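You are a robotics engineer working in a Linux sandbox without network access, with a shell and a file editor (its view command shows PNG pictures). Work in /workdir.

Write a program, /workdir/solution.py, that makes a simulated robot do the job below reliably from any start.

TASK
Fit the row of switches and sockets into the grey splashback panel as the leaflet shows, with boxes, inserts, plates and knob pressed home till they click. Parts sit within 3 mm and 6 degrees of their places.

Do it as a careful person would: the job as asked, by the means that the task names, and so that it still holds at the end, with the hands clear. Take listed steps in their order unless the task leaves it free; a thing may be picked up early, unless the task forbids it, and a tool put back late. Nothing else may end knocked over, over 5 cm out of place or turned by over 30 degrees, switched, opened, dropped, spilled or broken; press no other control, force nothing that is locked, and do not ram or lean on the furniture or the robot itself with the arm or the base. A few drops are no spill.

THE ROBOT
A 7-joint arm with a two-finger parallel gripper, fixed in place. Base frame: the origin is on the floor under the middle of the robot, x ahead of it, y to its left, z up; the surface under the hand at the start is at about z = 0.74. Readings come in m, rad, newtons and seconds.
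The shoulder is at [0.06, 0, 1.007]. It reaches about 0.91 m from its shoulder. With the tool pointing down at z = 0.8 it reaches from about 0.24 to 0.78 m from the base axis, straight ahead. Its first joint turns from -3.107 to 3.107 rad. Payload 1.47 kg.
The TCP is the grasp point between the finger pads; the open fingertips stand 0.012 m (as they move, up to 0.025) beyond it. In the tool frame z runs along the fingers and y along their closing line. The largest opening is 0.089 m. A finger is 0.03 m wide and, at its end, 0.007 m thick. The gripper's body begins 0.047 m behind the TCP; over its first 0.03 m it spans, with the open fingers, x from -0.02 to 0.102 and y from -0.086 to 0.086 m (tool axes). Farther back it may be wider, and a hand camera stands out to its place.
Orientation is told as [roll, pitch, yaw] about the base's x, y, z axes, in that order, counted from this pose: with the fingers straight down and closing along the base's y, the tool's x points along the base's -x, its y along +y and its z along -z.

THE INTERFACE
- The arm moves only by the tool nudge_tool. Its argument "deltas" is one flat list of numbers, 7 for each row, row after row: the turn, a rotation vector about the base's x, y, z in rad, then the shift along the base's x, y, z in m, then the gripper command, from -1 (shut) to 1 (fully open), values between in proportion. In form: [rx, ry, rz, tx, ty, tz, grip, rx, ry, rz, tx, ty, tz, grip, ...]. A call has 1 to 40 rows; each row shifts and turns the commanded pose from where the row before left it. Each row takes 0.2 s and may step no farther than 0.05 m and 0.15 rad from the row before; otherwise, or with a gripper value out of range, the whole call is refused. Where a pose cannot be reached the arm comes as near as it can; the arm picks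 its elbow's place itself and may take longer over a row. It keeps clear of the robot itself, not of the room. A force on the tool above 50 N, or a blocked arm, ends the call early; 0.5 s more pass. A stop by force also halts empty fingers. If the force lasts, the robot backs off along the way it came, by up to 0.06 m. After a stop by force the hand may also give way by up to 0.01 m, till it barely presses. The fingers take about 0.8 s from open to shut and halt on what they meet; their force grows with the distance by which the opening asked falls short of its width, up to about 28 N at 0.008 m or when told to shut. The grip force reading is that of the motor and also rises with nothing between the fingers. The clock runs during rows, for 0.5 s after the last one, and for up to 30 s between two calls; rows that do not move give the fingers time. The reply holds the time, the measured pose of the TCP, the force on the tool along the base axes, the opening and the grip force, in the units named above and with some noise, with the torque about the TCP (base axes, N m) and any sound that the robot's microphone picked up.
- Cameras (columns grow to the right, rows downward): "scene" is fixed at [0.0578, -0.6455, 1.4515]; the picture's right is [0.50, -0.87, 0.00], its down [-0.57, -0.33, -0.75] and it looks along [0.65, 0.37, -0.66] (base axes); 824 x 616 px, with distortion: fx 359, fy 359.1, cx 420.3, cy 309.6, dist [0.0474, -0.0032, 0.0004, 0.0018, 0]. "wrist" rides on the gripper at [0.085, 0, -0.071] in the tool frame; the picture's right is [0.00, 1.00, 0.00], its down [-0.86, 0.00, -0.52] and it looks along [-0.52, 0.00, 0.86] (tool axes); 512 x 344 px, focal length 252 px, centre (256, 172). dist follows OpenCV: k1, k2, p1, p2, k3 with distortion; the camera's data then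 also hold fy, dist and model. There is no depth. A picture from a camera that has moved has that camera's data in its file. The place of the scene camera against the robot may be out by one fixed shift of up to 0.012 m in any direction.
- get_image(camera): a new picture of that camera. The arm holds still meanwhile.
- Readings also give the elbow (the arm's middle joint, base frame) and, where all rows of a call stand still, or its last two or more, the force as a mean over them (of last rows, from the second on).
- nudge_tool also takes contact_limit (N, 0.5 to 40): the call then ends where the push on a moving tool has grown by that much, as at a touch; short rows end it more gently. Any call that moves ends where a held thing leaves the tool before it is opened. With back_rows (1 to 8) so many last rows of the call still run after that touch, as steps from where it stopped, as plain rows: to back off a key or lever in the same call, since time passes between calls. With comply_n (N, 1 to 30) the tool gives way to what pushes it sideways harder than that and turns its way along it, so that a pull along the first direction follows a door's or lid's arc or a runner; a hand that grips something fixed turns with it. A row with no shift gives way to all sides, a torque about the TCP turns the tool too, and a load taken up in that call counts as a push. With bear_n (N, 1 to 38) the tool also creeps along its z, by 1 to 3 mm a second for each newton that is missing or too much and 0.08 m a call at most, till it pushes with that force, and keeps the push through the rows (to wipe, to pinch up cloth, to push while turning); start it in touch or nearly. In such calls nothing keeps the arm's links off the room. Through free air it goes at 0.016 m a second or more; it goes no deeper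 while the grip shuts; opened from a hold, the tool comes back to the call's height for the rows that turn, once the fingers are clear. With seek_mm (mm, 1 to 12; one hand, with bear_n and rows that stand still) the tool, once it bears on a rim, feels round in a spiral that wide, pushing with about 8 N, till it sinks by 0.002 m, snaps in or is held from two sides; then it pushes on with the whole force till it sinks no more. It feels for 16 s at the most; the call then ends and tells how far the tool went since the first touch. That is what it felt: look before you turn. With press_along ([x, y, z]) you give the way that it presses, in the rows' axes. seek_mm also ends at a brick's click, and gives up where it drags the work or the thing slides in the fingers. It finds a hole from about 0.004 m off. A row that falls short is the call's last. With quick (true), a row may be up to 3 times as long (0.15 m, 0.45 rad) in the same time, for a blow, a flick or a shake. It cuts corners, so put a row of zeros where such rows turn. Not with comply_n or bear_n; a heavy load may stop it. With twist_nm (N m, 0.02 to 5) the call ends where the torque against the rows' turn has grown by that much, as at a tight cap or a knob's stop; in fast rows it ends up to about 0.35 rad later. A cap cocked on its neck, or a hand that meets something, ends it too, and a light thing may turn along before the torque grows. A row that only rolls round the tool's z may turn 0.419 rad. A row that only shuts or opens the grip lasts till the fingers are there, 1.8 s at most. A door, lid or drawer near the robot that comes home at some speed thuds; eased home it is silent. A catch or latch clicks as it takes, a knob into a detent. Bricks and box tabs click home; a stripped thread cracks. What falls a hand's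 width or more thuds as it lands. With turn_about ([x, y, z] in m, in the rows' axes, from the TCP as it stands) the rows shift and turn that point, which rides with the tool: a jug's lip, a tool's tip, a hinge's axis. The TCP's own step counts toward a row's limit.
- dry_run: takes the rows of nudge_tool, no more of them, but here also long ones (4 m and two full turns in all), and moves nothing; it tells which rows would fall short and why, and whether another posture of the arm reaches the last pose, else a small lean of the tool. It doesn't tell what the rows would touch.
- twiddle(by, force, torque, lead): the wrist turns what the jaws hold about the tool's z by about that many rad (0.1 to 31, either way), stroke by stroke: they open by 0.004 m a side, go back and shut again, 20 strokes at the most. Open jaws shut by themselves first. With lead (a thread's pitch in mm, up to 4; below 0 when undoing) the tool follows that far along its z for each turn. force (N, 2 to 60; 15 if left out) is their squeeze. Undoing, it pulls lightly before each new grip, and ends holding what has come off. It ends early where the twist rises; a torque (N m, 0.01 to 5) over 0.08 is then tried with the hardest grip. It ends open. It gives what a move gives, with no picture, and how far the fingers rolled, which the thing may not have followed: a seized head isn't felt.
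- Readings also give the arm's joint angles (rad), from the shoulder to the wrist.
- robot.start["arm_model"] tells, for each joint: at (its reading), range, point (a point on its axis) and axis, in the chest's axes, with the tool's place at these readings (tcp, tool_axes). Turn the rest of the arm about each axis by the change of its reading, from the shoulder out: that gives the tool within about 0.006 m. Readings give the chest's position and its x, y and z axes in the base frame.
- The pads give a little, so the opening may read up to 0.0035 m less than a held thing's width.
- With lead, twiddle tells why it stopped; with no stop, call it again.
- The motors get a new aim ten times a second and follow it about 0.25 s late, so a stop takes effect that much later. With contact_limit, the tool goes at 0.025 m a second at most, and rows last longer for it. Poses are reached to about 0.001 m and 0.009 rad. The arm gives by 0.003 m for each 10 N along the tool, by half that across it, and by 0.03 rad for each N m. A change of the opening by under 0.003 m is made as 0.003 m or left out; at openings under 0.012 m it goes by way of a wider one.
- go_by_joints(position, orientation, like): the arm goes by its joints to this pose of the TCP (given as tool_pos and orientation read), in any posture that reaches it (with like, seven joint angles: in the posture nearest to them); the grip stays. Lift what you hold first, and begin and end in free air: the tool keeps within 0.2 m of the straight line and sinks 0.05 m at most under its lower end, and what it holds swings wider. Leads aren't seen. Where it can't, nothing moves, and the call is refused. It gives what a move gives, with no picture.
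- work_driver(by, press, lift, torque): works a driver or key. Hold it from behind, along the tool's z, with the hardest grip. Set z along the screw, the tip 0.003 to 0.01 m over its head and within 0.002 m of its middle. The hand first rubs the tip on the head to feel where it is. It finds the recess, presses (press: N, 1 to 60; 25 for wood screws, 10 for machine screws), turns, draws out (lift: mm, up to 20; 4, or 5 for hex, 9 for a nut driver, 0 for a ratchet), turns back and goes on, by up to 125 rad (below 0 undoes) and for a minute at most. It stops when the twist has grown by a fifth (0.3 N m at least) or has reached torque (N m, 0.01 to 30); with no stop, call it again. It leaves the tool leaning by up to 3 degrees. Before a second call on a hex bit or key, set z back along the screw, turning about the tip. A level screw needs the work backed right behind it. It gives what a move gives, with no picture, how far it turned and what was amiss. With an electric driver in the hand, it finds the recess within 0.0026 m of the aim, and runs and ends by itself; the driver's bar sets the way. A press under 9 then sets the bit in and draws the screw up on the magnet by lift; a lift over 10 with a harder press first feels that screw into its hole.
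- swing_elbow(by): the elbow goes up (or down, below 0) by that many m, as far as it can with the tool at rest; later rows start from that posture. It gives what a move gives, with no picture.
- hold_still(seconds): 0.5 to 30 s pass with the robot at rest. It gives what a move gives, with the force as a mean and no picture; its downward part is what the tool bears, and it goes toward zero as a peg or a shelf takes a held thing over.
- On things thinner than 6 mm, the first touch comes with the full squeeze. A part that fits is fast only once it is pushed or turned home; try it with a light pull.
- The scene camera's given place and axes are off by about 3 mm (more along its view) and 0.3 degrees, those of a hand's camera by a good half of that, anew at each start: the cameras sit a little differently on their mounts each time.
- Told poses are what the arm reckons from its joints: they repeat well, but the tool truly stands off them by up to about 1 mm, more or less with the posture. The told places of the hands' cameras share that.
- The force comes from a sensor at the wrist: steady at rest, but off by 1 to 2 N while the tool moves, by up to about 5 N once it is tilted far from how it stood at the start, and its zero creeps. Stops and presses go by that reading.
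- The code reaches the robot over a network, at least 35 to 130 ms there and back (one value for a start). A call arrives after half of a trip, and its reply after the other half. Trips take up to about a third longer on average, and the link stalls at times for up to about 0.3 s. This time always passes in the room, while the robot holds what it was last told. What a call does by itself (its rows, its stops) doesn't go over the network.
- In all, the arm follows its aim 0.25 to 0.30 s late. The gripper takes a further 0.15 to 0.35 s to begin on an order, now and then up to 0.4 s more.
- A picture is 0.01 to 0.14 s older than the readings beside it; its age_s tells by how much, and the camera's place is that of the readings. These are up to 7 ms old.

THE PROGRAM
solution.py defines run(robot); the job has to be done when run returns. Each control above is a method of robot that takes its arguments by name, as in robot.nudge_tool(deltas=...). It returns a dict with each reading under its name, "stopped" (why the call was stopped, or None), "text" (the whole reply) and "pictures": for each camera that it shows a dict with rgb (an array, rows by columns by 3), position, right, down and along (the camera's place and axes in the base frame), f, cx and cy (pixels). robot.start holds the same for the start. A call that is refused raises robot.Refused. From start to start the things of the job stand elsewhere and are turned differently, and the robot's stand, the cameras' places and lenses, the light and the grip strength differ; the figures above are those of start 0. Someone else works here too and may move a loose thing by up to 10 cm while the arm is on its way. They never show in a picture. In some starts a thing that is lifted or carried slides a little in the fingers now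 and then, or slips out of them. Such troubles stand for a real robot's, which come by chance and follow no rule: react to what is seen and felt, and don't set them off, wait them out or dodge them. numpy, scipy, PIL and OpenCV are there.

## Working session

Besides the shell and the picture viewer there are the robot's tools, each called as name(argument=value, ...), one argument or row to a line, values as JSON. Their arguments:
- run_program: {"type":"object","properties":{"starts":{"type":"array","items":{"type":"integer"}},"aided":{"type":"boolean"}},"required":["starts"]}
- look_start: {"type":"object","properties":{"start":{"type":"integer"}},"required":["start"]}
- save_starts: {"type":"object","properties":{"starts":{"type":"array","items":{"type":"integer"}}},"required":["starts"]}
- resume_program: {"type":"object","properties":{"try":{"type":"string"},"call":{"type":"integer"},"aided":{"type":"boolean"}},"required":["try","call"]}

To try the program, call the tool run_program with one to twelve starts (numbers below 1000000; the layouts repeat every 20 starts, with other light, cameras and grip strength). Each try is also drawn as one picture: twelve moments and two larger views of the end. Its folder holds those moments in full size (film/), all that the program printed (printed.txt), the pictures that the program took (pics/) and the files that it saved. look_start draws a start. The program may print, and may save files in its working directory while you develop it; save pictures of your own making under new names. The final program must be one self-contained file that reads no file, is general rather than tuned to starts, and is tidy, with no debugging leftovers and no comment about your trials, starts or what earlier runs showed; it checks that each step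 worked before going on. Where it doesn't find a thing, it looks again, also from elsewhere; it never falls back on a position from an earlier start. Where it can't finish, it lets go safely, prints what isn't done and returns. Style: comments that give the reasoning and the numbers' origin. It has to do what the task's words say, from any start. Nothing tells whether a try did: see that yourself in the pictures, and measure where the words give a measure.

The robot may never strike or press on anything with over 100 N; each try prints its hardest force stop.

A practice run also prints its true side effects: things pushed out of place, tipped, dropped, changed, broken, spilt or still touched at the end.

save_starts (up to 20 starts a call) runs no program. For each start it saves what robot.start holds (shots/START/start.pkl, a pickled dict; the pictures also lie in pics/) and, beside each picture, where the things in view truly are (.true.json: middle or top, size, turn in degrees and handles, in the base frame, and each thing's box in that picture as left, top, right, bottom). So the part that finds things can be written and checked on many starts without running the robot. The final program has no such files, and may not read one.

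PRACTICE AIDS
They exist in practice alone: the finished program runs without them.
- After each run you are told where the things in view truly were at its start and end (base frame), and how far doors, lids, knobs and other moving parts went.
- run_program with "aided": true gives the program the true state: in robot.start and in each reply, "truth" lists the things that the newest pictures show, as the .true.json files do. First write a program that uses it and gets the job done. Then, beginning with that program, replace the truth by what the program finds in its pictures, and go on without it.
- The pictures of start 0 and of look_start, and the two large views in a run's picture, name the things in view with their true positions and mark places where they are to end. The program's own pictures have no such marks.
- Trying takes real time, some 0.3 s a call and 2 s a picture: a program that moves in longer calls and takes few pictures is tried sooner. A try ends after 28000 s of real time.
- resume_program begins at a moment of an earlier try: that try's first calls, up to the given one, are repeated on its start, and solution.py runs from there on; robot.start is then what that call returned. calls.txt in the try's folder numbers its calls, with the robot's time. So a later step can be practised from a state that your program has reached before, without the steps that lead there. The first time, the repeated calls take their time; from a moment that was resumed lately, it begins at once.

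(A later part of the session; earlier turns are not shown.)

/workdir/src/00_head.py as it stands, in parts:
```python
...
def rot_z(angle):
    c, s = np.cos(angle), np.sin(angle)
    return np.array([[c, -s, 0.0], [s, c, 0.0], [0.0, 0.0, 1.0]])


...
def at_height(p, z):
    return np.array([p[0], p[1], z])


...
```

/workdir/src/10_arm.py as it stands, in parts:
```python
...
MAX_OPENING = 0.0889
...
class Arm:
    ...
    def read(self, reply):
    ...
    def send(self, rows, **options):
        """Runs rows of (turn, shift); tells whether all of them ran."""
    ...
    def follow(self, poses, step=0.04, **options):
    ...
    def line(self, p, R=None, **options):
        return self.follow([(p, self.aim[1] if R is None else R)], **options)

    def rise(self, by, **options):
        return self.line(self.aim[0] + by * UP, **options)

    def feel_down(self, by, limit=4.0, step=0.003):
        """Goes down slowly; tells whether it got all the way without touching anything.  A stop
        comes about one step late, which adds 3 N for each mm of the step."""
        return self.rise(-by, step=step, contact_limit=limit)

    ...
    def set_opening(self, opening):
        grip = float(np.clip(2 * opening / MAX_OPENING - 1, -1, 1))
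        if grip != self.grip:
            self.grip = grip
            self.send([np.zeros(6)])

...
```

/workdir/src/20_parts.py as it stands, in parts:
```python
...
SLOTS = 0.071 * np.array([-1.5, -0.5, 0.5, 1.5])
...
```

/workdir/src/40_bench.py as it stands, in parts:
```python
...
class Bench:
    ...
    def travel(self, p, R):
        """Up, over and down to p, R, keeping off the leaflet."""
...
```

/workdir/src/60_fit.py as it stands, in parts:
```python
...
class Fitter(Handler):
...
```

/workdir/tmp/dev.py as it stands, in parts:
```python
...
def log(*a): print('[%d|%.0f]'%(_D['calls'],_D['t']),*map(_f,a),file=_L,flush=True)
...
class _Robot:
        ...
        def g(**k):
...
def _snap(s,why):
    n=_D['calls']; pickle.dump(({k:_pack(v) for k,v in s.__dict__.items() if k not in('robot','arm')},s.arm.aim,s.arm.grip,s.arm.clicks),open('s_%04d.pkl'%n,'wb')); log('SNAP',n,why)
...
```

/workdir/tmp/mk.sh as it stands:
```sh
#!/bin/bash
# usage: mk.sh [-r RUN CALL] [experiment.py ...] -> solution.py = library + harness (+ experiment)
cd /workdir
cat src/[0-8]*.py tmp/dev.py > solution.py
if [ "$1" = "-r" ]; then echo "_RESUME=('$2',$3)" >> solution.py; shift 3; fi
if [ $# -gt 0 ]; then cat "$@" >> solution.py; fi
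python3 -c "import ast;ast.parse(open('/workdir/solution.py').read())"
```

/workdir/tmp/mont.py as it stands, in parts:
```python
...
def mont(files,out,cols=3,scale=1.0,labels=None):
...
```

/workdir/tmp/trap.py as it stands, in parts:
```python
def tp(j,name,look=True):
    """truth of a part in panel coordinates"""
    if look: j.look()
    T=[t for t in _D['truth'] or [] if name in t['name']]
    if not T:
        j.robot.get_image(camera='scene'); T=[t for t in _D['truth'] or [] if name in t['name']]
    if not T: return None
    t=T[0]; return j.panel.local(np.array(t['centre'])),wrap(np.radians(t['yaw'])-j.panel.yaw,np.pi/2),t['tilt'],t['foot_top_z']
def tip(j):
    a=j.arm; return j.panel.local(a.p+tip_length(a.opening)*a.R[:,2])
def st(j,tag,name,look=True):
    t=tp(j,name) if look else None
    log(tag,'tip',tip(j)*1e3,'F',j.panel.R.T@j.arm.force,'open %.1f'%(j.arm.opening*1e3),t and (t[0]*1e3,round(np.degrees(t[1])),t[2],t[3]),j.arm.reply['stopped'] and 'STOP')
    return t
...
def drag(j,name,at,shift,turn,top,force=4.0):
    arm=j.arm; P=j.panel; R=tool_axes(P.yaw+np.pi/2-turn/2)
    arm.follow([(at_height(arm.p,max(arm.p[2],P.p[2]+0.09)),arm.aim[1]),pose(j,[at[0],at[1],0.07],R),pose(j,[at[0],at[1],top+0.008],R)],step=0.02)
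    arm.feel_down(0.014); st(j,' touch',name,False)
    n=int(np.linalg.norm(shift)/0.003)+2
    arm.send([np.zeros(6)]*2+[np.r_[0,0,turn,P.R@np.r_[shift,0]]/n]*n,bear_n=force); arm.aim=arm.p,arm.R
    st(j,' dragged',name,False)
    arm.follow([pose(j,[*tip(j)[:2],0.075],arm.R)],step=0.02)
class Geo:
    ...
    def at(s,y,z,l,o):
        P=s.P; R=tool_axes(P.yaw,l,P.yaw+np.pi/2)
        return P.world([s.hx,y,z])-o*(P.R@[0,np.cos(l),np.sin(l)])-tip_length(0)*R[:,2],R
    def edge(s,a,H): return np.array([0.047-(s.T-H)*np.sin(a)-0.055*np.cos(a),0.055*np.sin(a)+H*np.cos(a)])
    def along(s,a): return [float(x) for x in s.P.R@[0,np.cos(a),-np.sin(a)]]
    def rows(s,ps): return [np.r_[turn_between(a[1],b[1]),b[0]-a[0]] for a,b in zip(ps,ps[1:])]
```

View /workdir/tmp/m.png

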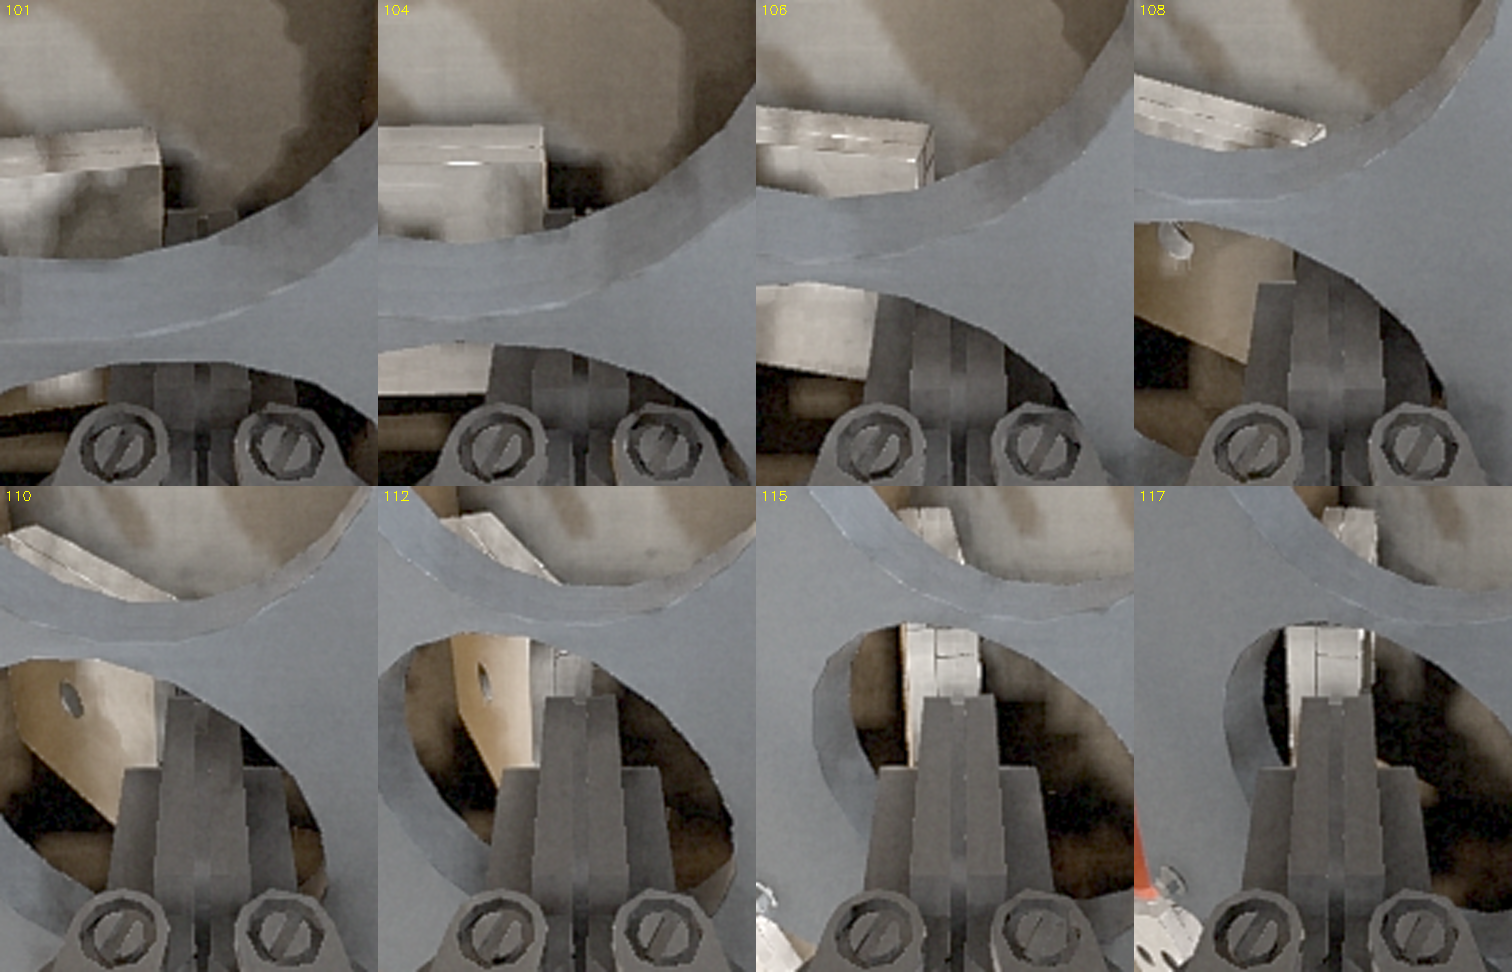

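```bash
cd /workdir && cat > tmp/e17.py <<'EOF'
def run(robot):
    j=Fitter(_Robot(robot)); arm=j.arm; P=j.panel; N='dimmer plate'; T=0.0125; g=Geo(j,SLOTS[0],T)
    l0=-0.14
    arm.follow([(at_height(arm.p,P.p[2]+0.095),arm.aim[1]),g.at(0.006,0.07,l0,0.007),g.at(-0.006,0.04,l0,0.007),g.at(-0.012,0.022,l0,0.007)],step=0.012)
    arm.line(*g.at(-0.012,0.008,l0,0.007),step=0.003,contact_limit=4.0); st(j,'in',N,False)
    arm.line(*g.at(-0.004,0.008,l0,0.007),step=0.001,contact_limit=3.0); st(j,'side',N,False)
    arm.line(arm.p+P.R@[0,-0.0007,0]); arm.feel_down(0.007,step=0.001); st(j,'down',N,False)
    arm.rise(0.0007)
    arm.send([np.zeros(6)]*4,bear_n=12.0,press_along=g.along(0)); st(j,'bear',N)
    seg=np.radians(np.linspace(0,18,10))
    arm.send(g.rows([g.at(*g.edge(a,0.004),l0,0.007) for a in seg]),bear_n=12.0,press_along=g.along(0.05)); st(j,'started',N)
    arm.set_opening(0.0125); arm.aim=arm.p,arm.R; st(j,'opened',N)
    _snap(j,'opened')
    w=0.0125; curl=0.005; a0=np.arcsin((tip(j)[2]-0.005)/0.055); log('a0',np.degrees(a0))
    last=a0
    for a1 in np.radians([20,28,36,44,50]):
        arm.follow([g.at(*g.edge(a,0.004),l0+0.3*(a-a0),w/2+0.007-curl) for a in np.linspace(last,a1,5)[1:]]); last=a1
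        t=st(j,'arc %.0f'%np.degrees(a1),N)
        if t and t[2]<2: return
    _snap(j,'up')
EOF
tmp/mk.sh -r 042_start131 72 tmp/trap.py tmp/e17.py
cat > tmp/Z <<'EOF'
#!/usr/bin/env python3
import cv2,glob,sys,numpy as np
sys.path.insert(0,'/workdir/tmp'); from mont import mont
d=sorted(glob.glob('/workdir/runs/*'))[-1]; n=int(sys.argv[1]) if len(sys.argv)>1 else 8
fs=sorted(glob.glob(d+'/pics/*wrist.png'))[-n:]
ims=[np.clip((cv2.imread(f)[130:300,170:340]/255.)**0.6*255,0,255).astype(np.uint8) for f in fs]
mont(ims,'/workdir/tmp/m.png',4 if n<=8 else 6,1.7 if n<=8 else 1.3,[f[-13:-10] for f in fs])
EOF
chmod +x tmp/Z
```

```text
(no output)
```

resume_program(
  try="042_start131",
  call=72,
  aided=true,
)

```text
start 131: the program ran to its end; ended at 150 s after 18 calls; force stops 0; side effects: none; picture: runs/053_start131/film.png
truly, at the start (base frame, m): cover frame middle [0.365, -0.028, 0.746], turned -86.0 degrees; flush box middle [0.34, 0.197, 0.758], turned 81.0 degrees; flush box middle [0.525, 0.3, 0.758], turned 37.0 degrees; flush box middle [0.644, 0.186, 0.758], turned -179.0 degrees; flush box middle [0.468, 0.473, 0.758], turned 16.0 degrees; red light switch insert middle [0.664, -0.018, 0.758], turned 92.0 degrees; blue dimmer insert middle [0.354, -0.289, 0.766], turned 56.0 degrees; black socket insert middle [0.696, -0.422, 0.758], turned 83.0 degrees; green aerial insert middle [0.374, -0.442, 0.758], turned 86.0 degrees; rocker plate middle [0.549, -0.236, 0.748], turned -11.0 degrees; dimmer plate middle [0.524, 0.06, 0.746], turned 8.0 degrees; socket plate middle [0.521, -0.34, 0.748], turned -74.0 degrees; aerial plate middle [0.661, 0.311, 0.748], turned -147.0 degrees; dimmer knob middle [0.595, -0.515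, 0.747], turned 31.0 degrees; leaflet middle [0.847, 0.007, 0.873], turned -83.0 degrees
truly, at the end (base frame, m): cover frame middle [0.365, -0.028, 0.746], turned -86.0 degrees; flush box middle [0.34, 0.197, 0.758], turned 81.0 degrees; flush box middle [0.525, 0.3, 0.758], turned 37.0 degrees; flush box middle [0.644, 0.186, 0.758], turned -179.0 degrees; flush box middle [0.468, 0.473, 0.758], turned 16.0 degrees; red light switch insert middle [0.664, -0.018, 0.758], turned 92.0 degrees; blue dimmer insert middle [0.354, -0.289, 0.766], turned 56.0 degrees; black socket insert middle [0.696, -0.422, 0.758], turned 83.0 degrees; green aerial insert middle [0.374, -0.442, 0.758], turned 86.0 degrees; rocker plate middle [0.549, -0.236, 0.748], turned -11.0 degrees; dimmer plate middle [0.537, 0.085, 0.746], turned 0.0 degrees; socket plate middle [0.521, -0.34, 0.748], turned -74.0 degrees; aerial plate middle [0.661, 0.311, 0.748], turned -147.0 degrees; dimmer knob middle [0.595, -0.515, 0.747], turned 31.0 degrees; leaflet middle [0.847, 0.007, 0.873], turned -83.0 degrees
```

```bash
cd /workdir && tmp/L; tmp/Z
```

```text
[74|133] in tip [-106.3  -18.6   10. ] F [-0.6 -0.   0.3] open 0.0 None None
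[75|135] side tip [-106.4  -14.7   10. ] F [-0.7 -1.1  0. ] open 0.0 None STOP
[77|138] down tip [-106.6  -15.5    6.1] F [-0.5 -0.1  0.3] open 0.0 None STOP
[80|140] bear tip [-106.6  -14.5    7.3] F [ -0.3 -12.8   7.7] open 0.0 (array([-106.1,   19.6,    5.9]), 0, 0, [0.74, 0.752]) None
[82|143] started tip [-107.2  -13.5   21.8] F [ -1.8 -13.9   4.8] open 0.0 (array([-107.1,   18.6,   12.9]), 0, 15, [0.74, 0.766]) None
[84|144] opened tip [-107.   -14.1   20.3] F [-1.2 -2.4  0.6] open 13.3 (array([-107.1,   18.6,   12.9]), 0, 15, [0.74, 0.766]) None
[84|144] SNAP 84 opened
[84|144] a0 16.1815
[86|146] arc 20 tip [-105.7   -9.4   25.5] F [-0.8 -2.1  1.1] open 13.3 (array([-106.1,   18.6,   16.9]), 0, 23, [0.74, 0.773]) None
[88|148] arc 28 tip [-106.3  -13.7   29.1] F [-1.  -1.4  0.8] open 12.9 (array([-106.1,   18.6,   15.9]), 0, 22, [0.74, 0.772]) None
[90|149] arc 36 tip [-106.3  -10.3   35. ] F [-0.6  0.4  0.1] open 12.9 (array([-105.1,   19.6,    5.9]), 0, 0, [0.74, 0.752]) None
```

View /workdir/tmp/m.png

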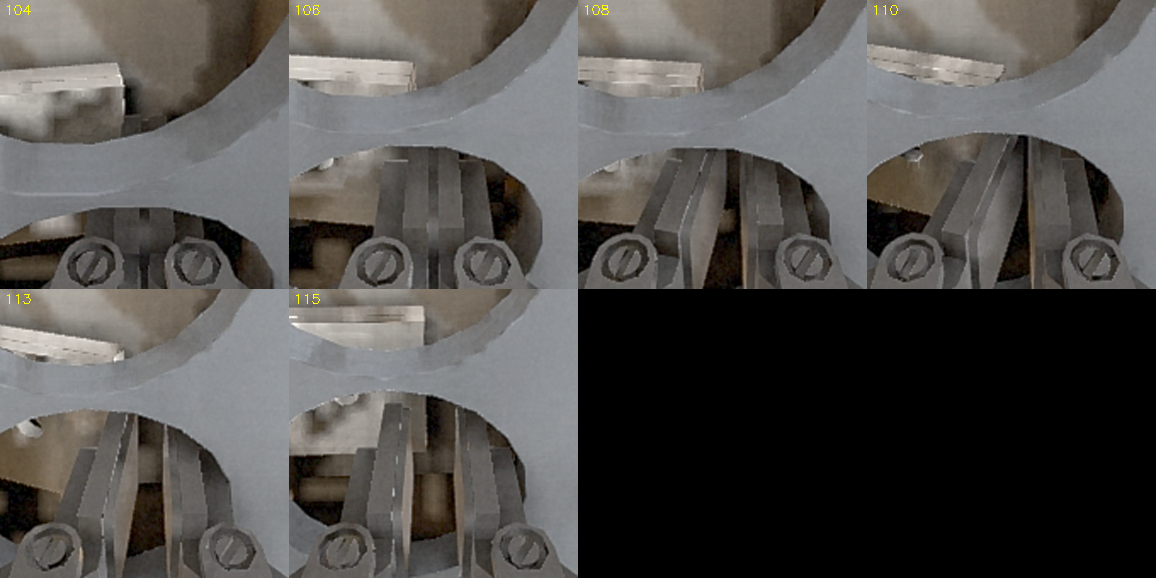

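```bash
cd /workdir && cat > tmp/e18.py <<'EOF'
def run(robot):
    j=Fitter(_Robot(robot)); arm=j.arm; P=j.panel; N='dimmer plate'; T=0.0125; g=Geo(j,SLOTS[0],T)
    l0=-0.14; w=0.013; curl=0.006; a0=np.radians(16)
    def hold():
        arm.read(j.robot.hold_still(seconds=3.0)); st(j,'  held',N)
    hold()
    for a1 in np.radians(np.arange(18,54,2)):
        arm.follow([g.at(*g.edge(a1,0.004),l0+0.5*(a1-a0),w/2+0.007-curl)])
        t=st(j,'arc %.0f'%np.degrees(a1),N)
        if t and t[2]<2: return
        if round(np.degrees(a1))%8==0: hold()
    _snap(j,'up')
EOF
tmp/mk.sh -r 053_start131 84 tmp/trap.py tmp/e18.py
```

```text
(no output)
```

resume_program(
  try="053_start131",
  call=84,
  aided=true,
)

```text
start 131: the program ran to its end; ended at 166 s after 26 calls; force stops 0; side effects: none; picture: runs/054_start131/film.png
truly, at the start (base frame, m): cover frame middle [0.365, -0.028, 0.746], turned -86.0 degrees; flush box middle [0.34, 0.197, 0.758], turned 81.0 degrees; flush box middle [0.525, 0.3, 0.758], turned 37.0 degrees; flush box middle [0.644, 0.186, 0.758], turned -179.0 degrees; flush box middle [0.468, 0.473, 0.758], turned 16.0 degrees; red light switch insert middle [0.664, -0.018, 0.758], turned 92.0 degrees; blue dimmer insert middle [0.354, -0.289, 0.766], turned 56.0 degrees; black socket insert middle [0.696, -0.422, 0.758], turned 83.0 degrees; green aerial insert middle [0.374, -0.442, 0.758], turned 86.0 degrees; rocker plate middle [0.549, -0.236, 0.748], turned -11.0 degrees; dimmer plate middle [0.524, 0.06, 0.746], turned 8.0 degrees; socket plate middle [0.521, -0.34, 0.748], turned -74.0 degrees; aerial plate middle [0.661, 0.311, 0.748], turned -147.0 degrees; dimmer knob middle [0.595, -0.515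, 0.747], turned 31.0 degrees; leaflet middle [0.847, 0.007, 0.873], turned -83.0 degrees
truly, at the end (base frame, m): cover frame middle [0.365, -0.028, 0.746], turned -86.0 degrees; flush box middle [0.34, 0.197, 0.758], turned 81.0 degrees; flush box middle [0.525, 0.3, 0.758], turned 37.0 degrees; flush box middle [0.644, 0.186, 0.758], turned -179.0 degrees; flush box middle [0.468, 0.473, 0.758], turned 16.0 degrees; red light switch insert middle [0.664, -0.018, 0.758], turned 92.0 degrees; blue dimmer insert middle [0.354, -0.289, 0.766], turned 56.0 degrees; black socket insert middle [0.696, -0.422, 0.758], turned 83.0 degrees; green aerial insert middle [0.374, -0.442, 0.758], turned 86.0 degrees; rocker plate middle [0.549, -0.236, 0.748], turned -11.0 degrees; dimmer plate middle [0.537, 0.084, 0.746], turned 0.0 degrees; socket plate middle [0.521, -0.34, 0.748], turned -74.0 degrees; aerial plate middle [0.661, 0.311, 0.748], turned -147.0 degrees; dimmer knob middle [0.595, -0.515, 0.747], turned 31.0 degrees; leaflet middle [0.847, 0.007, 0.873], turned -83.0 degrees
```

```bash
cd /workdir && tmp/L; tmp/Z 12
```

```text
[86|148]   held tip [-107.1  -13.8   20.4] F [-1.3 -2.4  0.8] open 13.3 (array([-107.1,   18.6,   12.9]), 0, 16, [0.74, 0.767]) None
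[88|149] arc 18 tip [-105.8   -9.1   24.2] F [-1.  -2.4  1. ] open 13.6 (array([-106.1,   18.6,   15.9]), 0, 22, [0.74, 0.772]) None
[90|150] arc 20 tip [-106.6  -14.5   21.8] F [-0.6 -1.8  0.8] open 13.3 (array([-106.1,   18.6,   13.9]), 0, 16, [0.74, 0.767]) None
[92|152] arc 22 tip [-106.5  -14.2   24.3] F [-0.6 -1.5  0.5] open 13.3 (array([-106.1,   18.6,   14.9]), 0, 19, [0.74, 0.77]) None
[94|153] arc 24 tip [-106.3  -13.6   25.2] F [-0.8 -1.7  0.6] open 13.3 (array([-106.1,   18.6,   14.9]), 0, 20, [0.74, 0.77]) None
[96|156]   held tip [-106.3  -13.9   25.1] F [-0.6 -1.7  0.7] open 13.3 (array([-106.1,   18.6,   14.9]), 0, 20, [0.74, 0.77]) None
[98|157] arc 26 tip [-107.3  -12.6   27.5] F [-1.1 -1.6  0.6] open 13.3 (array([-107.1,   18.6,   15.9]), 0, 23, [0.74, 0.773]) None
[100|158] arc 28 tip [-106.8  -11.8   28.7] F [-1.  -1.6  1. ] open 13.3 (array([-106.1,   19.6,   16.9]), 0, 25, [0.74, 0.774]) None
[102|159] arc 30 tip [-106.9  -12.    30.1] F [-1.2 -1.4  1. ] open 13.3 (array([-105.1,   19.6,   16.9]), 0, 26, [0.74, 0.775]) None
[104|160] arc 32 tip [-106.6  -11.    31.9] F [-0.5 -1.3  1.1] open 13.3 (array([-105.1,   19.6,   17.9]), 0, 27, [0.74, 0.776]) None
[106|164]   held tip [-106.6  -11.2   31.6] F [-0.1 -1.5  0.8] open 13.3 (array([-105.1,   19.6,   17.9]), 0, 27, [0.74, 0.776]) None
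[108|165] arc 34 tip [-106.5  -10.3   32.9] F [-0.9 -1.   0.7] open 13.3 (array([-104.1,   19.6,   17.9]), 0, 28, [0.74, 0.776]) None
[110|166] arc 36 tip [-106.5   -9.    34.3] F [-0.8  0.4  0.1] open 12.9 (array([-104.1,   19.6,    5.9]), 0, 0, [0.74, 0.752]) None
```

View /workdir/tmp/m.png

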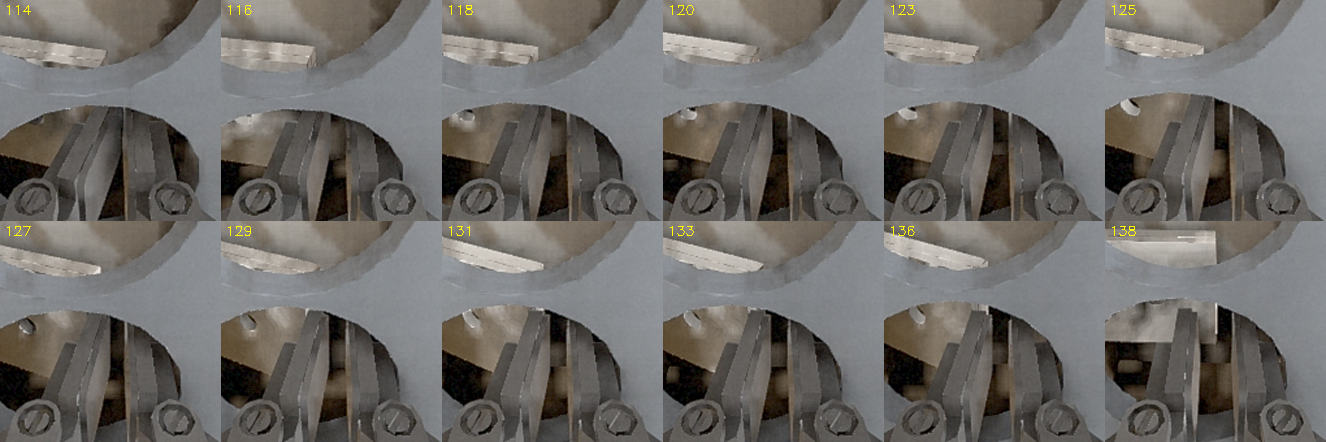

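```bash
cd /workdir && cat > tmp/e19.py <<'EOF'
def centre_plate(j,N,hx,T):
    for k in range(6):
        t=tp(j,N); q,yaw=t[0],t[1]; ex=hx-q[0]
        if abs(ex)<0.0025 and abs(yaw)<0.07 and q[1]>0.0165: return True
        last=abs(ex)<0.004 and abs(yaw)<0.1
        shift=np.array([ex*1.15,(0.022 if last else 0.014)-q[1]])
        lo,hi=np.array([hx-0.014,-0.014]),np.array([hx+0.014,0.014])
        start=np.clip(q[:2],np.maximum(lo,lo-shift),np.minimum(hi,hi-shift)); start=np.clip(start,lo,hi)
        drag(j,N,start,np.clip(start+shift,lo,hi)-start,-yaw,T)
    return False
def attempt(j,g,N,roll,F,step):
    arm=j.arm; P=j.panel; T=g.T; out=[]
    def leanat(a): return -0.14+0.62*a
    def at(y,z,l,o):
        p,R=g.at(y,z,l,o); return p,R@rot_z(roll)
    A=np.radians(np.arange(0,76.)); locus=np.array([g.edge(a,0.007) for a in A])
    def where(o):
        l=np.arcsin((P.R.T@arm.R[:,2])[1]); q=tip(j)[1:]+o*np.array([np.cos(l),np.sin(l)])
        k=np.argmin(np.linalg.norm(locus-q,axis=1)); d=(q-locus[k])@[np.cos(A[k]),-np.sin(A[k])]
        out.append('%d/%.1f'%(k,d*1e3)); return A[k],d
    j.travel(*at(0.006,0.08,-0.14,0.007)); arm.follow([at(-0.006,0.04,-0.14,0.007),at(-0.014,0.022,-0.14,0.007)],step=0.012)
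    arm.line(*at(-0.014,0.008,-0.14,0.007),step=0.003,contact_limit=4.0)
    arm.line(*at(-0.0095,0.008,-0.14,0.007),step=0.001,contact_limit=4.0)
    arm.feel_down(0.006,step=0.001); out.append('z%.1f'%(tip(j)[2]*1e3))
    arm.send([np.zeros(6)]*4,bear_n=F,press_along=g.along(0)); where(0.007)
    for a0,a1,f,s in ((0,18,F,2),(18,38,F,step),(38,48,7,2)):
        seg=np.radians(np.linspace(a0,a1,int((a1-a0)/s)+1))
        ok=arm.send(g.rows([at(*g.edge(a,0.004),leanat(a),0.007) for a in seg]),bear_n=f,press_along=g.along(max(seg.mean()-0.1,0)))
        a,d=where(0.007)
        if not ok or d>0.003: return False,out
    l=leanat(seg[-1])
    arm.grip=2*0.014/MAX_OPENING-1
    ok=arm.send([np.zeros(6)]*5,bear_n=6.0,press_along=g.along(a+0.05)); a,d=where(0.014)
    if not ok or d>0.003: return False,out
    a1=np.radians(63); l1=np.radians(42)
    ok=arm.send(g.rows([at(*g.edge(a+(a1-a)*s,0.006),l+(l1-l)*s,0.0105) for s in np.linspace(0,1,9)]),bear_n=6.0,press_along=g.along(a1)); a,d=where(0.007)
    t=tp(j,N); out.append('tilt %d'%t[2])
    if not ok or d>0.003: return False,out
    arm.aim=arm.p,arm.R; w=T+0.008
    near=tip(j)-0.007*np.array([0,np.cos(l1),np.sin(l1)]); 
    arm.grip=2*w/MAX_OPENING-1
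    arm.line(*at(near[1],near[2],l1,-w/2+0.001),step=0.002); st(j,'released',N)
    l2=np.radians(30)
    arm.line(*at(near[1],near[2],l2,-w/2+0.001),step=0.002); st(j,'turned back',N)
    arm.line(arm.aim[0]+0.008*arm.aim[1][:,2],step=0.002,contact_limit=4.0); st(j,'advanced',N)
    arm.set_opening(0.0); st(j,'closed',N)
    return arm.opening>T-0.004,out
def run(robot):
    j=Fitter(_Robot(robot)); arm=j.arm; P=j.panel; N='dimmer plate'; T=0.0125; g=Geo(j,SLOTS[0],T)
    for k in range(8):
        roll=(0.0,0.07)[k%2]
        centre_plate(j,N,SLOTS[0],T)
        ok,out=attempt(j,g,N,roll,16.0,3.3); log('ATTEMPT roll',roll,ok,out)
        if ok: _snap(j,'pinched'); arm.set_opening(0.018)
        arm.aim=arm.p,arm.R
        arm.line(arm.p-0.03*arm.R[:,2],step=0.006); arm.set_opening(0.0); arm.rise(0.04)
EOF
tmp/mk.sh -r 042_start131 72 tmp/trap.py tmp/e19.py
```

```text
(no output)
```

resume_program(
  try="042_start131",
  call=72,
  aided=true,
)

```text
start 131: the program ran to its end; ended at 438 s after 187 calls; force stops 0; side effects: none; picture: runs/055_start131/film.png
truly, at the start (base frame, m): cover frame middle [0.365, -0.028, 0.746], turned -86.0 degrees; flush box middle [0.34, 0.197, 0.758], turned 81.0 degrees; flush box middle [0.525, 0.3, 0.758], turned 37.0 degrees; flush box middle [0.644, 0.186, 0.758], turned -179.0 degrees; flush box middle [0.468, 0.473, 0.758], turned 16.0 degrees; red light switch insert middle [0.664, -0.018, 0.758], turned 92.0 degrees; blue dimmer insert middle [0.354, -0.289, 0.766], turned 56.0 degrees; black socket insert middle [0.696, -0.422, 0.758], turned 83.0 degrees; green aerial insert middle [0.374, -0.442, 0.758], turned 86.0 degrees; rocker plate middle [0.549, -0.236, 0.748], turned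 -11.0 degrees; dimmer plate middle [0.524, 0.06, 0.746], turned 8.0 degrees; socket plate middle [0.521, -0.34, 0.748], turned -74.0 degrees; aerial plate middle [0.661, 0.311, 0.748], turned -147.0 degrees; dimmer knob middle [0.595, -0.515, 0.747], turned 31.0 degrees; leaflet middle [0.847, 0.007, 0.873], turned -83.0 degrees
truly, at the end (base frame, m): cover frame middle [0.365, -0.028, 0.746], turned -86.0 degrees; flush box middle [0.34, 0.197, 0.758], turned 81.0 degrees; flush box middle [0.525, 0.3, 0.758], turned 37.0 degrees; flush box middle [0.644, 0.186, 0.758], turned -179.0 degrees; red light switch insert middle [0.664, -0.018, 0.758], turned 92.0 degrees; blue dimmer insert middle [0.354, -0.289, 0.766], turned 56.0 degrees; black socket insert middle [0.696, -0.422, 0.758], turned 83.0 degrees; green aerial insert middle [0.374, -0.442, 0.758], turned 86.0 degrees; rocker plate middle [0.549, -0.236, 0.748], turned -11.0 degrees; dimmer plate middle [0.533, 0.09, 0.746], turned 0.0 degrees; socket plate middle [0.521, -0.34, 0.748], turned -74.0 degrees; aerial plate middle [0.661, 0.311, 0.748], turned -147.0 degrees; dimmer knob middle [0.595, -0.515, 0.747], turned 31.0 degrees; leaflet middle [0.847, 0.007, 0.873], turned -83.0 degrees
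```

```bash
cd /workdir && tmp/L "" "ATTEMPT|STOPPED|released|turned|advanced|closed|Trace|Error"
```

```text
[83|147] ATTEMPT roll 0.0000 False ['z6.4', '0/-0.9', '9/1.1', '42/1.7', '57/0.8', '66/3.3']
[106|185] released tip [-107.    10.2   45.7] F [-1.5  1.1  9.2] open 19.6 (array([-107.1,   23.6,   24.9]), 0, 51, [0.74, 0.79]) None
[108|186] turned back tip [-106.4   10.6   40.5] F [-1.   1.5 -0.2] open 20.3 (array([-108.1,   22.6,   24.9]), 0, 49, [0.74, 0.79]) None
[110|188] advanced tip [-106.6   14.5   33.2] F [-1.1  1.1 -0.4] open 20.3 (array([-108.1,   21.6,   24.9]), -1, 49, [0.74, 0.789]) None
[112|190] closed tip [-107.2   16.6   35.7] F [-1.2  2.5  2.6] open 12.9 (array([-108.1,   22.6,   26.9]), -3, 58, [0.74, 0.794]) None
[112|190] ATTEMPT roll 0.0700 True ['z6.4', '0/-1.2', '10/0.1', '40/1.3', '57/0.4', '64/2.9', '57/0.7', 'tilt 57']
[132|226] ATTEMPT roll 0.0000 False ['z6.5', '0/-0.6', '10/1.2', '42/1.8', '57/0.9', '66/3.6']
[151|259] ATTEMPT roll 0.0700 False ['z6.5', '0/-1.0', '10/0.2', '40/1.3', '55/1.0', '65/3.9']
[170|293] ATTEMPT roll 0.0000 False ['z6.5', '0/-0.9', '10/1.2', '41/1.7', '56/0.7', '66/3.7']
[194|334] ATTEMPT roll 0.0700 False ['z6.3', '0/-0.9', '11/0.3', '39/1.4', '56/0.9', '64/3.6']
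[213|367] ATTEMPT roll 0.0000 False ['z6.4', '0/-0.7', '10/1.3', '39/1.9', '56/0.6', '65/4.1']
[256|434] ATTEMPT roll 0.0700 False ['z6.5', '0/-1.1', '11/0.1', '38/1.3', '54/0.5', '65/3.7']
```

```bash
cd /workdir && python3 - <<'EOF'
s=open('tmp/e19.py').read()
s=s.replace("a,d=where(0.014)\n    if not ok or d>0.003: return False,out","a,d=where(0.014); st(j,'opened',N)\n    if not ok or d>0.007: return False,out")
s=s.replace("t=tp(j,N); out.append('tilt %d'%t[2])","t=st(j,'leaned',N); out.append('tilt %d'%t[2])")
s=s.replace("(38,48,7,2)","(38,46,7,2)").replace("a1=np.radians(63); l1=np.radians(42)","a1=np.radians(65); l1=np.radians(42)").replace("for k in range(8):","for k in range(6):")
open('tmp/e19.py','w').write(s)
EOF
tmp/mk.sh -r 042_start131 72 tmp/trap.py tmp/e19.py
```

```text
(no output)
```

resume_program(
  try="042_start131",
  call=72,
  aided=true,
)

```text
start 131: the program ran to its end; ended at 384 s after 169 calls; force stops 1, the hardest at 50 N; side effects: none; picture: runs/056_start131/film.png
truly, at the start (base frame, m): cover frame middle [0.365, -0.028, 0.746], turned -86.0 degrees; flush box middle [0.34, 0.197, 0.758], turned 81.0 degrees; flush box middle [0.525, 0.3, 0.758], turned 37.0 degrees; flush box middle [0.644, 0.186, 0.758], turned -179.0 degrees; flush box middle [0.468, 0.473, 0.758], turned 16.0 degrees; red light switch insert middle [0.664, -0.018, 0.758], turned 92.0 degrees; blue dimmer insert middle [0.354, -0.289, 0.766], turned 56.0 degrees; black socket insert middle [0.696, -0.422, 0.758], turned 83.0 degrees; green aerial insert middle [0.374, -0.442, 0.758], turned 86.0 degrees; rocker plate middle [0.549, -0.236, 0.748], turned -11.0 degrees; dimmer plate middle [0.524, 0.06, 0.746],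 turned 8.0 degrees; socket plate middle [0.521, -0.34, 0.748], turned -74.0 degrees; aerial plate middle [0.661, 0.311, 0.748], turned -147.0 degrees; dimmer knob middle [0.595, -0.515, 0.747], turned 31.0 degrees; leaflet middle [0.847, 0.007, 0.873], turned -83.0 degrees
truly, at the end (base frame, m): cover frame middle [0.365, -0.028, 0.746], turned -86.0 degrees; flush box middle [0.34, 0.197, 0.758], turned 81.0 degrees; flush box middle [0.525, 0.3, 0.758], turned 37.0 degrees; flush box middle [0.644, 0.186, 0.758], turned -179.0 degrees; red light switch insert middle [0.664, -0.018, 0.758], turned 92.0 degrees; blue dimmer insert middle [0.354, -0.289, 0.766], turned 56.0 degrees; black socket insert middle [0.696, -0.422, 0.758], turned 83.0 degrees; green aerial insert middle [0.374, -0.442, 0.758], turned 86.0 degrees; rocker plate middle [0.549, -0.236, 0.748], turned -11.0 degrees; dimmer plate middle [0.534, 0.088, 0.746], turned 0.0 degrees; socket plate middle [0.521, -0.34, 0.748], turned -74.0 degrees; aerial plate middle [0.661, 0.311, 0.748], turned -147.0 degrees; dimmer knob middle [0.595, -0.515, 0.747], turned 31.0 degrees; leaflet middle [0.847, 0.007, 0.873], turned -83.0 degrees
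```

```bash
cd /workdir && tmp/L "" "ATTEMPT|STOPPED|opened|leaned|released|closed|Trace|Error|SNAP" 170
```

```text
[84|146] opened tip [-107.     6.6   42.9] F [-1.9 -1.   2.8] open 14.7 (array([-107.1,   23.6,   24.9]), 0, 50, [0.74, 0.79]) None
[86|150] leaned tip [-107.     8.3   44.6] F [-2.  -4.3 12.3] open 14.0 (array([-107.1,   27.6,   26.9]), 0, 59, [0.74, 0.793]) None
[88|151] released tip [-106.3   11.2   45.8] F [-2.  -0.4 15.6] open 19.9 (array([-107.1,   22.6,   24.9]), 0, 51, [0.74, 0.79]) None
[94|156] closed tip [-106.3   18.1   34.2] F [-1.1  2.6  2.1] open 12.3 (array([-107.1,   22.6,   26.9]), 0, 59, [0.74, 0.793]) None
[94|156] ATTEMPT roll 0.0000 True ['z6.2', '0/-0.5', '9/1.2', '43/1.7', '54/1.2', '64/5.0', '58/1.2', 'tilt 59']
[94|156] SNAP 94 pinched
[115|191] opened tip [-107.2    5.5   42.2] F [-1.9 -0.8  2.6] open 14.7 (array([-108.1,   23.6,   23.9]), 0, 48, [0.74, 0.789]) None
[117|193] leaned tip [-106.8    5.8   41.9] F [-0.3 -4.4  5.9] open 14.7 (array([-108.1,   23.6,   23.9]), 0, 47, [0.74, 0.788]) None
[117|193] ATTEMPT roll 0.0700 False ['z6.7', '0/-1.1', '11/0.4', '41/1.6', '52/0.7', '62/5.3', '53/3.9', 'tilt 47']
[132|217] opened tip [-108.     6.6   42.9] F [-2.5 -1.   2.8] open 14.7 (array([-109.1,   23.6,   24.9]), 0, 49, [0.74, 0.79]) None
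[134|219] leaned tip [-107.5    6.    40.8] F [-1.9 -2.4  3.8] open 14.3 (array([-109.1,   23.6,   23.9]), 0, 47, [0.74, 0.788]) None
[134|219] ATTEMPT roll 0.0000 False ['z6.3', '0/-0.7', '10/1.3', '40/1.6', '55/0.9', '64/5.0', '53/4.9', 'tilt 47']
[151|250] STOPPED nudge_tool stopped in row 6: the force on the tool passed its limit at 50 N (the readings are from after the stop); the commanded pose is now the measur
[151|250] ATTEMPT roll 0.0700 False ['z6.5', '0/-1.0', '10/0.4', '25/1.2']
[190|308] opened tip [-107.9    5.8   42.3] F [-2.  -1.   2.2] open 14.7 (array([-110.1,   23.6,   24.9]), 0, 49, [0.74, 0.789]) None
[192|311] leaned tip [-107.6    6.5   40.1] F [-2.4 -1.1  1.9] open 21.7 (array([-109.1,   23.6,   23.9]), 0, 48, [0.74, 0.789]) None
[192|311] ATTEMPT roll 0.0000 False ['z6.4', '0/-0.8', '11/1.4', '41/1.7', '53/1.1', '63/5.2', '53/5.8', 'tilt 48']
[236|377] opened tip [-106.1    5.1   42. ] F [-1.1 -1.   2.4] open 14.7 (array([-109.1,   23.6,   24.9]), 0, 49, [0.74, 0.789]) None
[238|379] leaned tip [-106.4    5.5   40.9] F [-1.4 -3.3  4.5] open 14.3 (array([-109.1,   23.6,   23.9]), 0, 48, [0.74, 0.789]) None
[238|379] ATTEMPT roll 0.0700 False ['z6.3', '0/-0.9', '11/0.5', '39/1.5', '52/0.8', '62/5.3', '52/4.7', 'tilt 48']
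```

```bash
cd /workdir && cat > tmp/e20.py <<'EOF'
def run(robot):
    j=Fitter(_Robot(robot)); arm=j.arm; P=j.panel; g=Geo(j,SLOTS[3],0.0125)
    for w in (0.014,0.022):
        arm.set_opening(w)
        for l in np.radians([30,36,42,48]):
            out=[]; j.travel(*g.at(0.0,0.08,l,0))
            for y in (0.0,0.005,0.010,0.015):
                arm.line(*g.at(y,0.062,l,0)); arm.feel_down(0.04,limit=3.0); out.append(tip(j)[2]*1e3); arm.rise(0.062-tip(j)[2])
            log('w',w,'lean %.0f'%np.degrees(l),'lowest z at y=0,5,10,15',np.array(out),'bias',P.R.T@arm.force); arm.rise(0.02)
EOF
tmp/mk.sh -r 040_start131 41 tmp/trap.py tmp/e20.py
```

```text
(no output)
```

resume_program(
  try="040_start131",
  call=41,
  aided=true,
)

```text
start 131: the program ran to its end; ended at 231 s after 114 calls; force stops 0; side effects: none; picture: runs/057_start131/film.png
truly, at the start (base frame, m): cover frame middle [0.365, -0.028, 0.746], turned -86.0 degrees; flush box middle [0.34, 0.197, 0.758], turned 81.0 degrees; flush box middle [0.525, 0.3, 0.758], turned 37.0 degrees; flush box middle [0.644, 0.186, 0.758], turned -179.0 degrees; flush box middle [0.468, 0.473, 0.758], turned 16.0 degrees; red light switch insert middle [0.664, -0.018, 0.758], turned 92.0 degrees; blue dimmer insert middle [0.354, -0.289, 0.766], turned 56.0 degrees; black socket insert middle [0.696, -0.422, 0.758], turned 83.0 degrees; green aerial insert middle [0.374, -0.442, 0.758], turned 86.0 degrees; rocker plate middle [0.549, -0.236, 0.748], turned -11.0 degrees; dimmer plate middle [0.524, 0.06, 0.746], turned 8.0 degrees; socket plate middle [0.521, -0.34, 0.748], turned -74.0 degrees; aerial plate middle [0.661, 0.311, 0.748], turned -147.0 degrees; dimmer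 knob middle [0.595, -0.515, 0.747], turned 31.0 degrees; leaflet middle [0.847, 0.007, 0.873], turned -83.0 degrees
truly, at the end (base frame, m): cover frame middle [0.365, -0.028, 0.746], turned -86.0 degrees; flush box middle [0.525, 0.3, 0.758], turned 37.0 degrees; flush box middle [0.644, 0.186, 0.758], turned -179.0 degrees; flush box middle [0.468, 0.473, 0.758], turned 16.0 degrees; red light switch insert middle [0.664, -0.018, 0.758], turned 92.0 degrees; blue dimmer insert middle [0.354, -0.289, 0.766], turned 56.0 degrees; black socket insert middle [0.696, -0.422, 0.758], turned 83.0 degrees; green aerial insert middle [0.374, -0.442, 0.758], turned 86.0 degrees; rocker plate middle [0.549, -0.236, 0.748], turned -11.0 degrees; dimmer plate middle [0.524, 0.06, 0.746], turned 8.0 degrees; socket plate middle [0.521, -0.34, 0.748], turned -74.0 degrees; aerial plate middle [0.661, 0.311, 0.748], turned -147.0 degrees; dimmer knob middle [0.595, -0.515, 0.747], turned 31.0 degrees; leaflet middle [0.847, 0.007, 0.873], turned -83.0 degrees
```

```bash
cd /workdir && tmp/L
```

```text
[55|105] w 0.0140 lean 30 lowest z at y=0,5,10,15 [37.7 32.3 30.8 29.9] bias [-0.9  1.2 -0.8]
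[69|125] w 0.0140 lean 36 lowest z at y=0,5,10,15 [44.  37.2 38.4 39. ] bias [-1.3  1.4 -0.8]
[83|142] w 0.0140 lean 42 lowest z at y=0,5,10,15 [49.1 45.3 46.  47.7] bias [-1.4  1.3 -1.2]
[97|158] w 0.0140 lean 48 lowest z at y=0,5,10,15 [54.4 50.7 53.9 56.4] bias [-1.7  1.6 -1. ]
[112|180] w 0.0220 lean 30 lowest z at y=0,5,10,15 [46.8 38.3 34.1 32.8] bias [-1.1  1.3 -0.4]
[126|198] w 0.0220 lean 36 lowest z at y=0,5,10,15 [51.6 45.5 39.  39. ] bias [-1.1  1.6 -0.5]
[140|215] w 0.0220 lean 42 lowest z at y=0,5,10,15 [55.8 50.1 45.7 47.6] bias [-1.5  1.4 -0.8]
[154|230] w 0.0220 lean 48 lowest z at y=0,5,10,15 [59.5 54.9 53.6 57.1] bias [-1.6  2.  -1.3]
```

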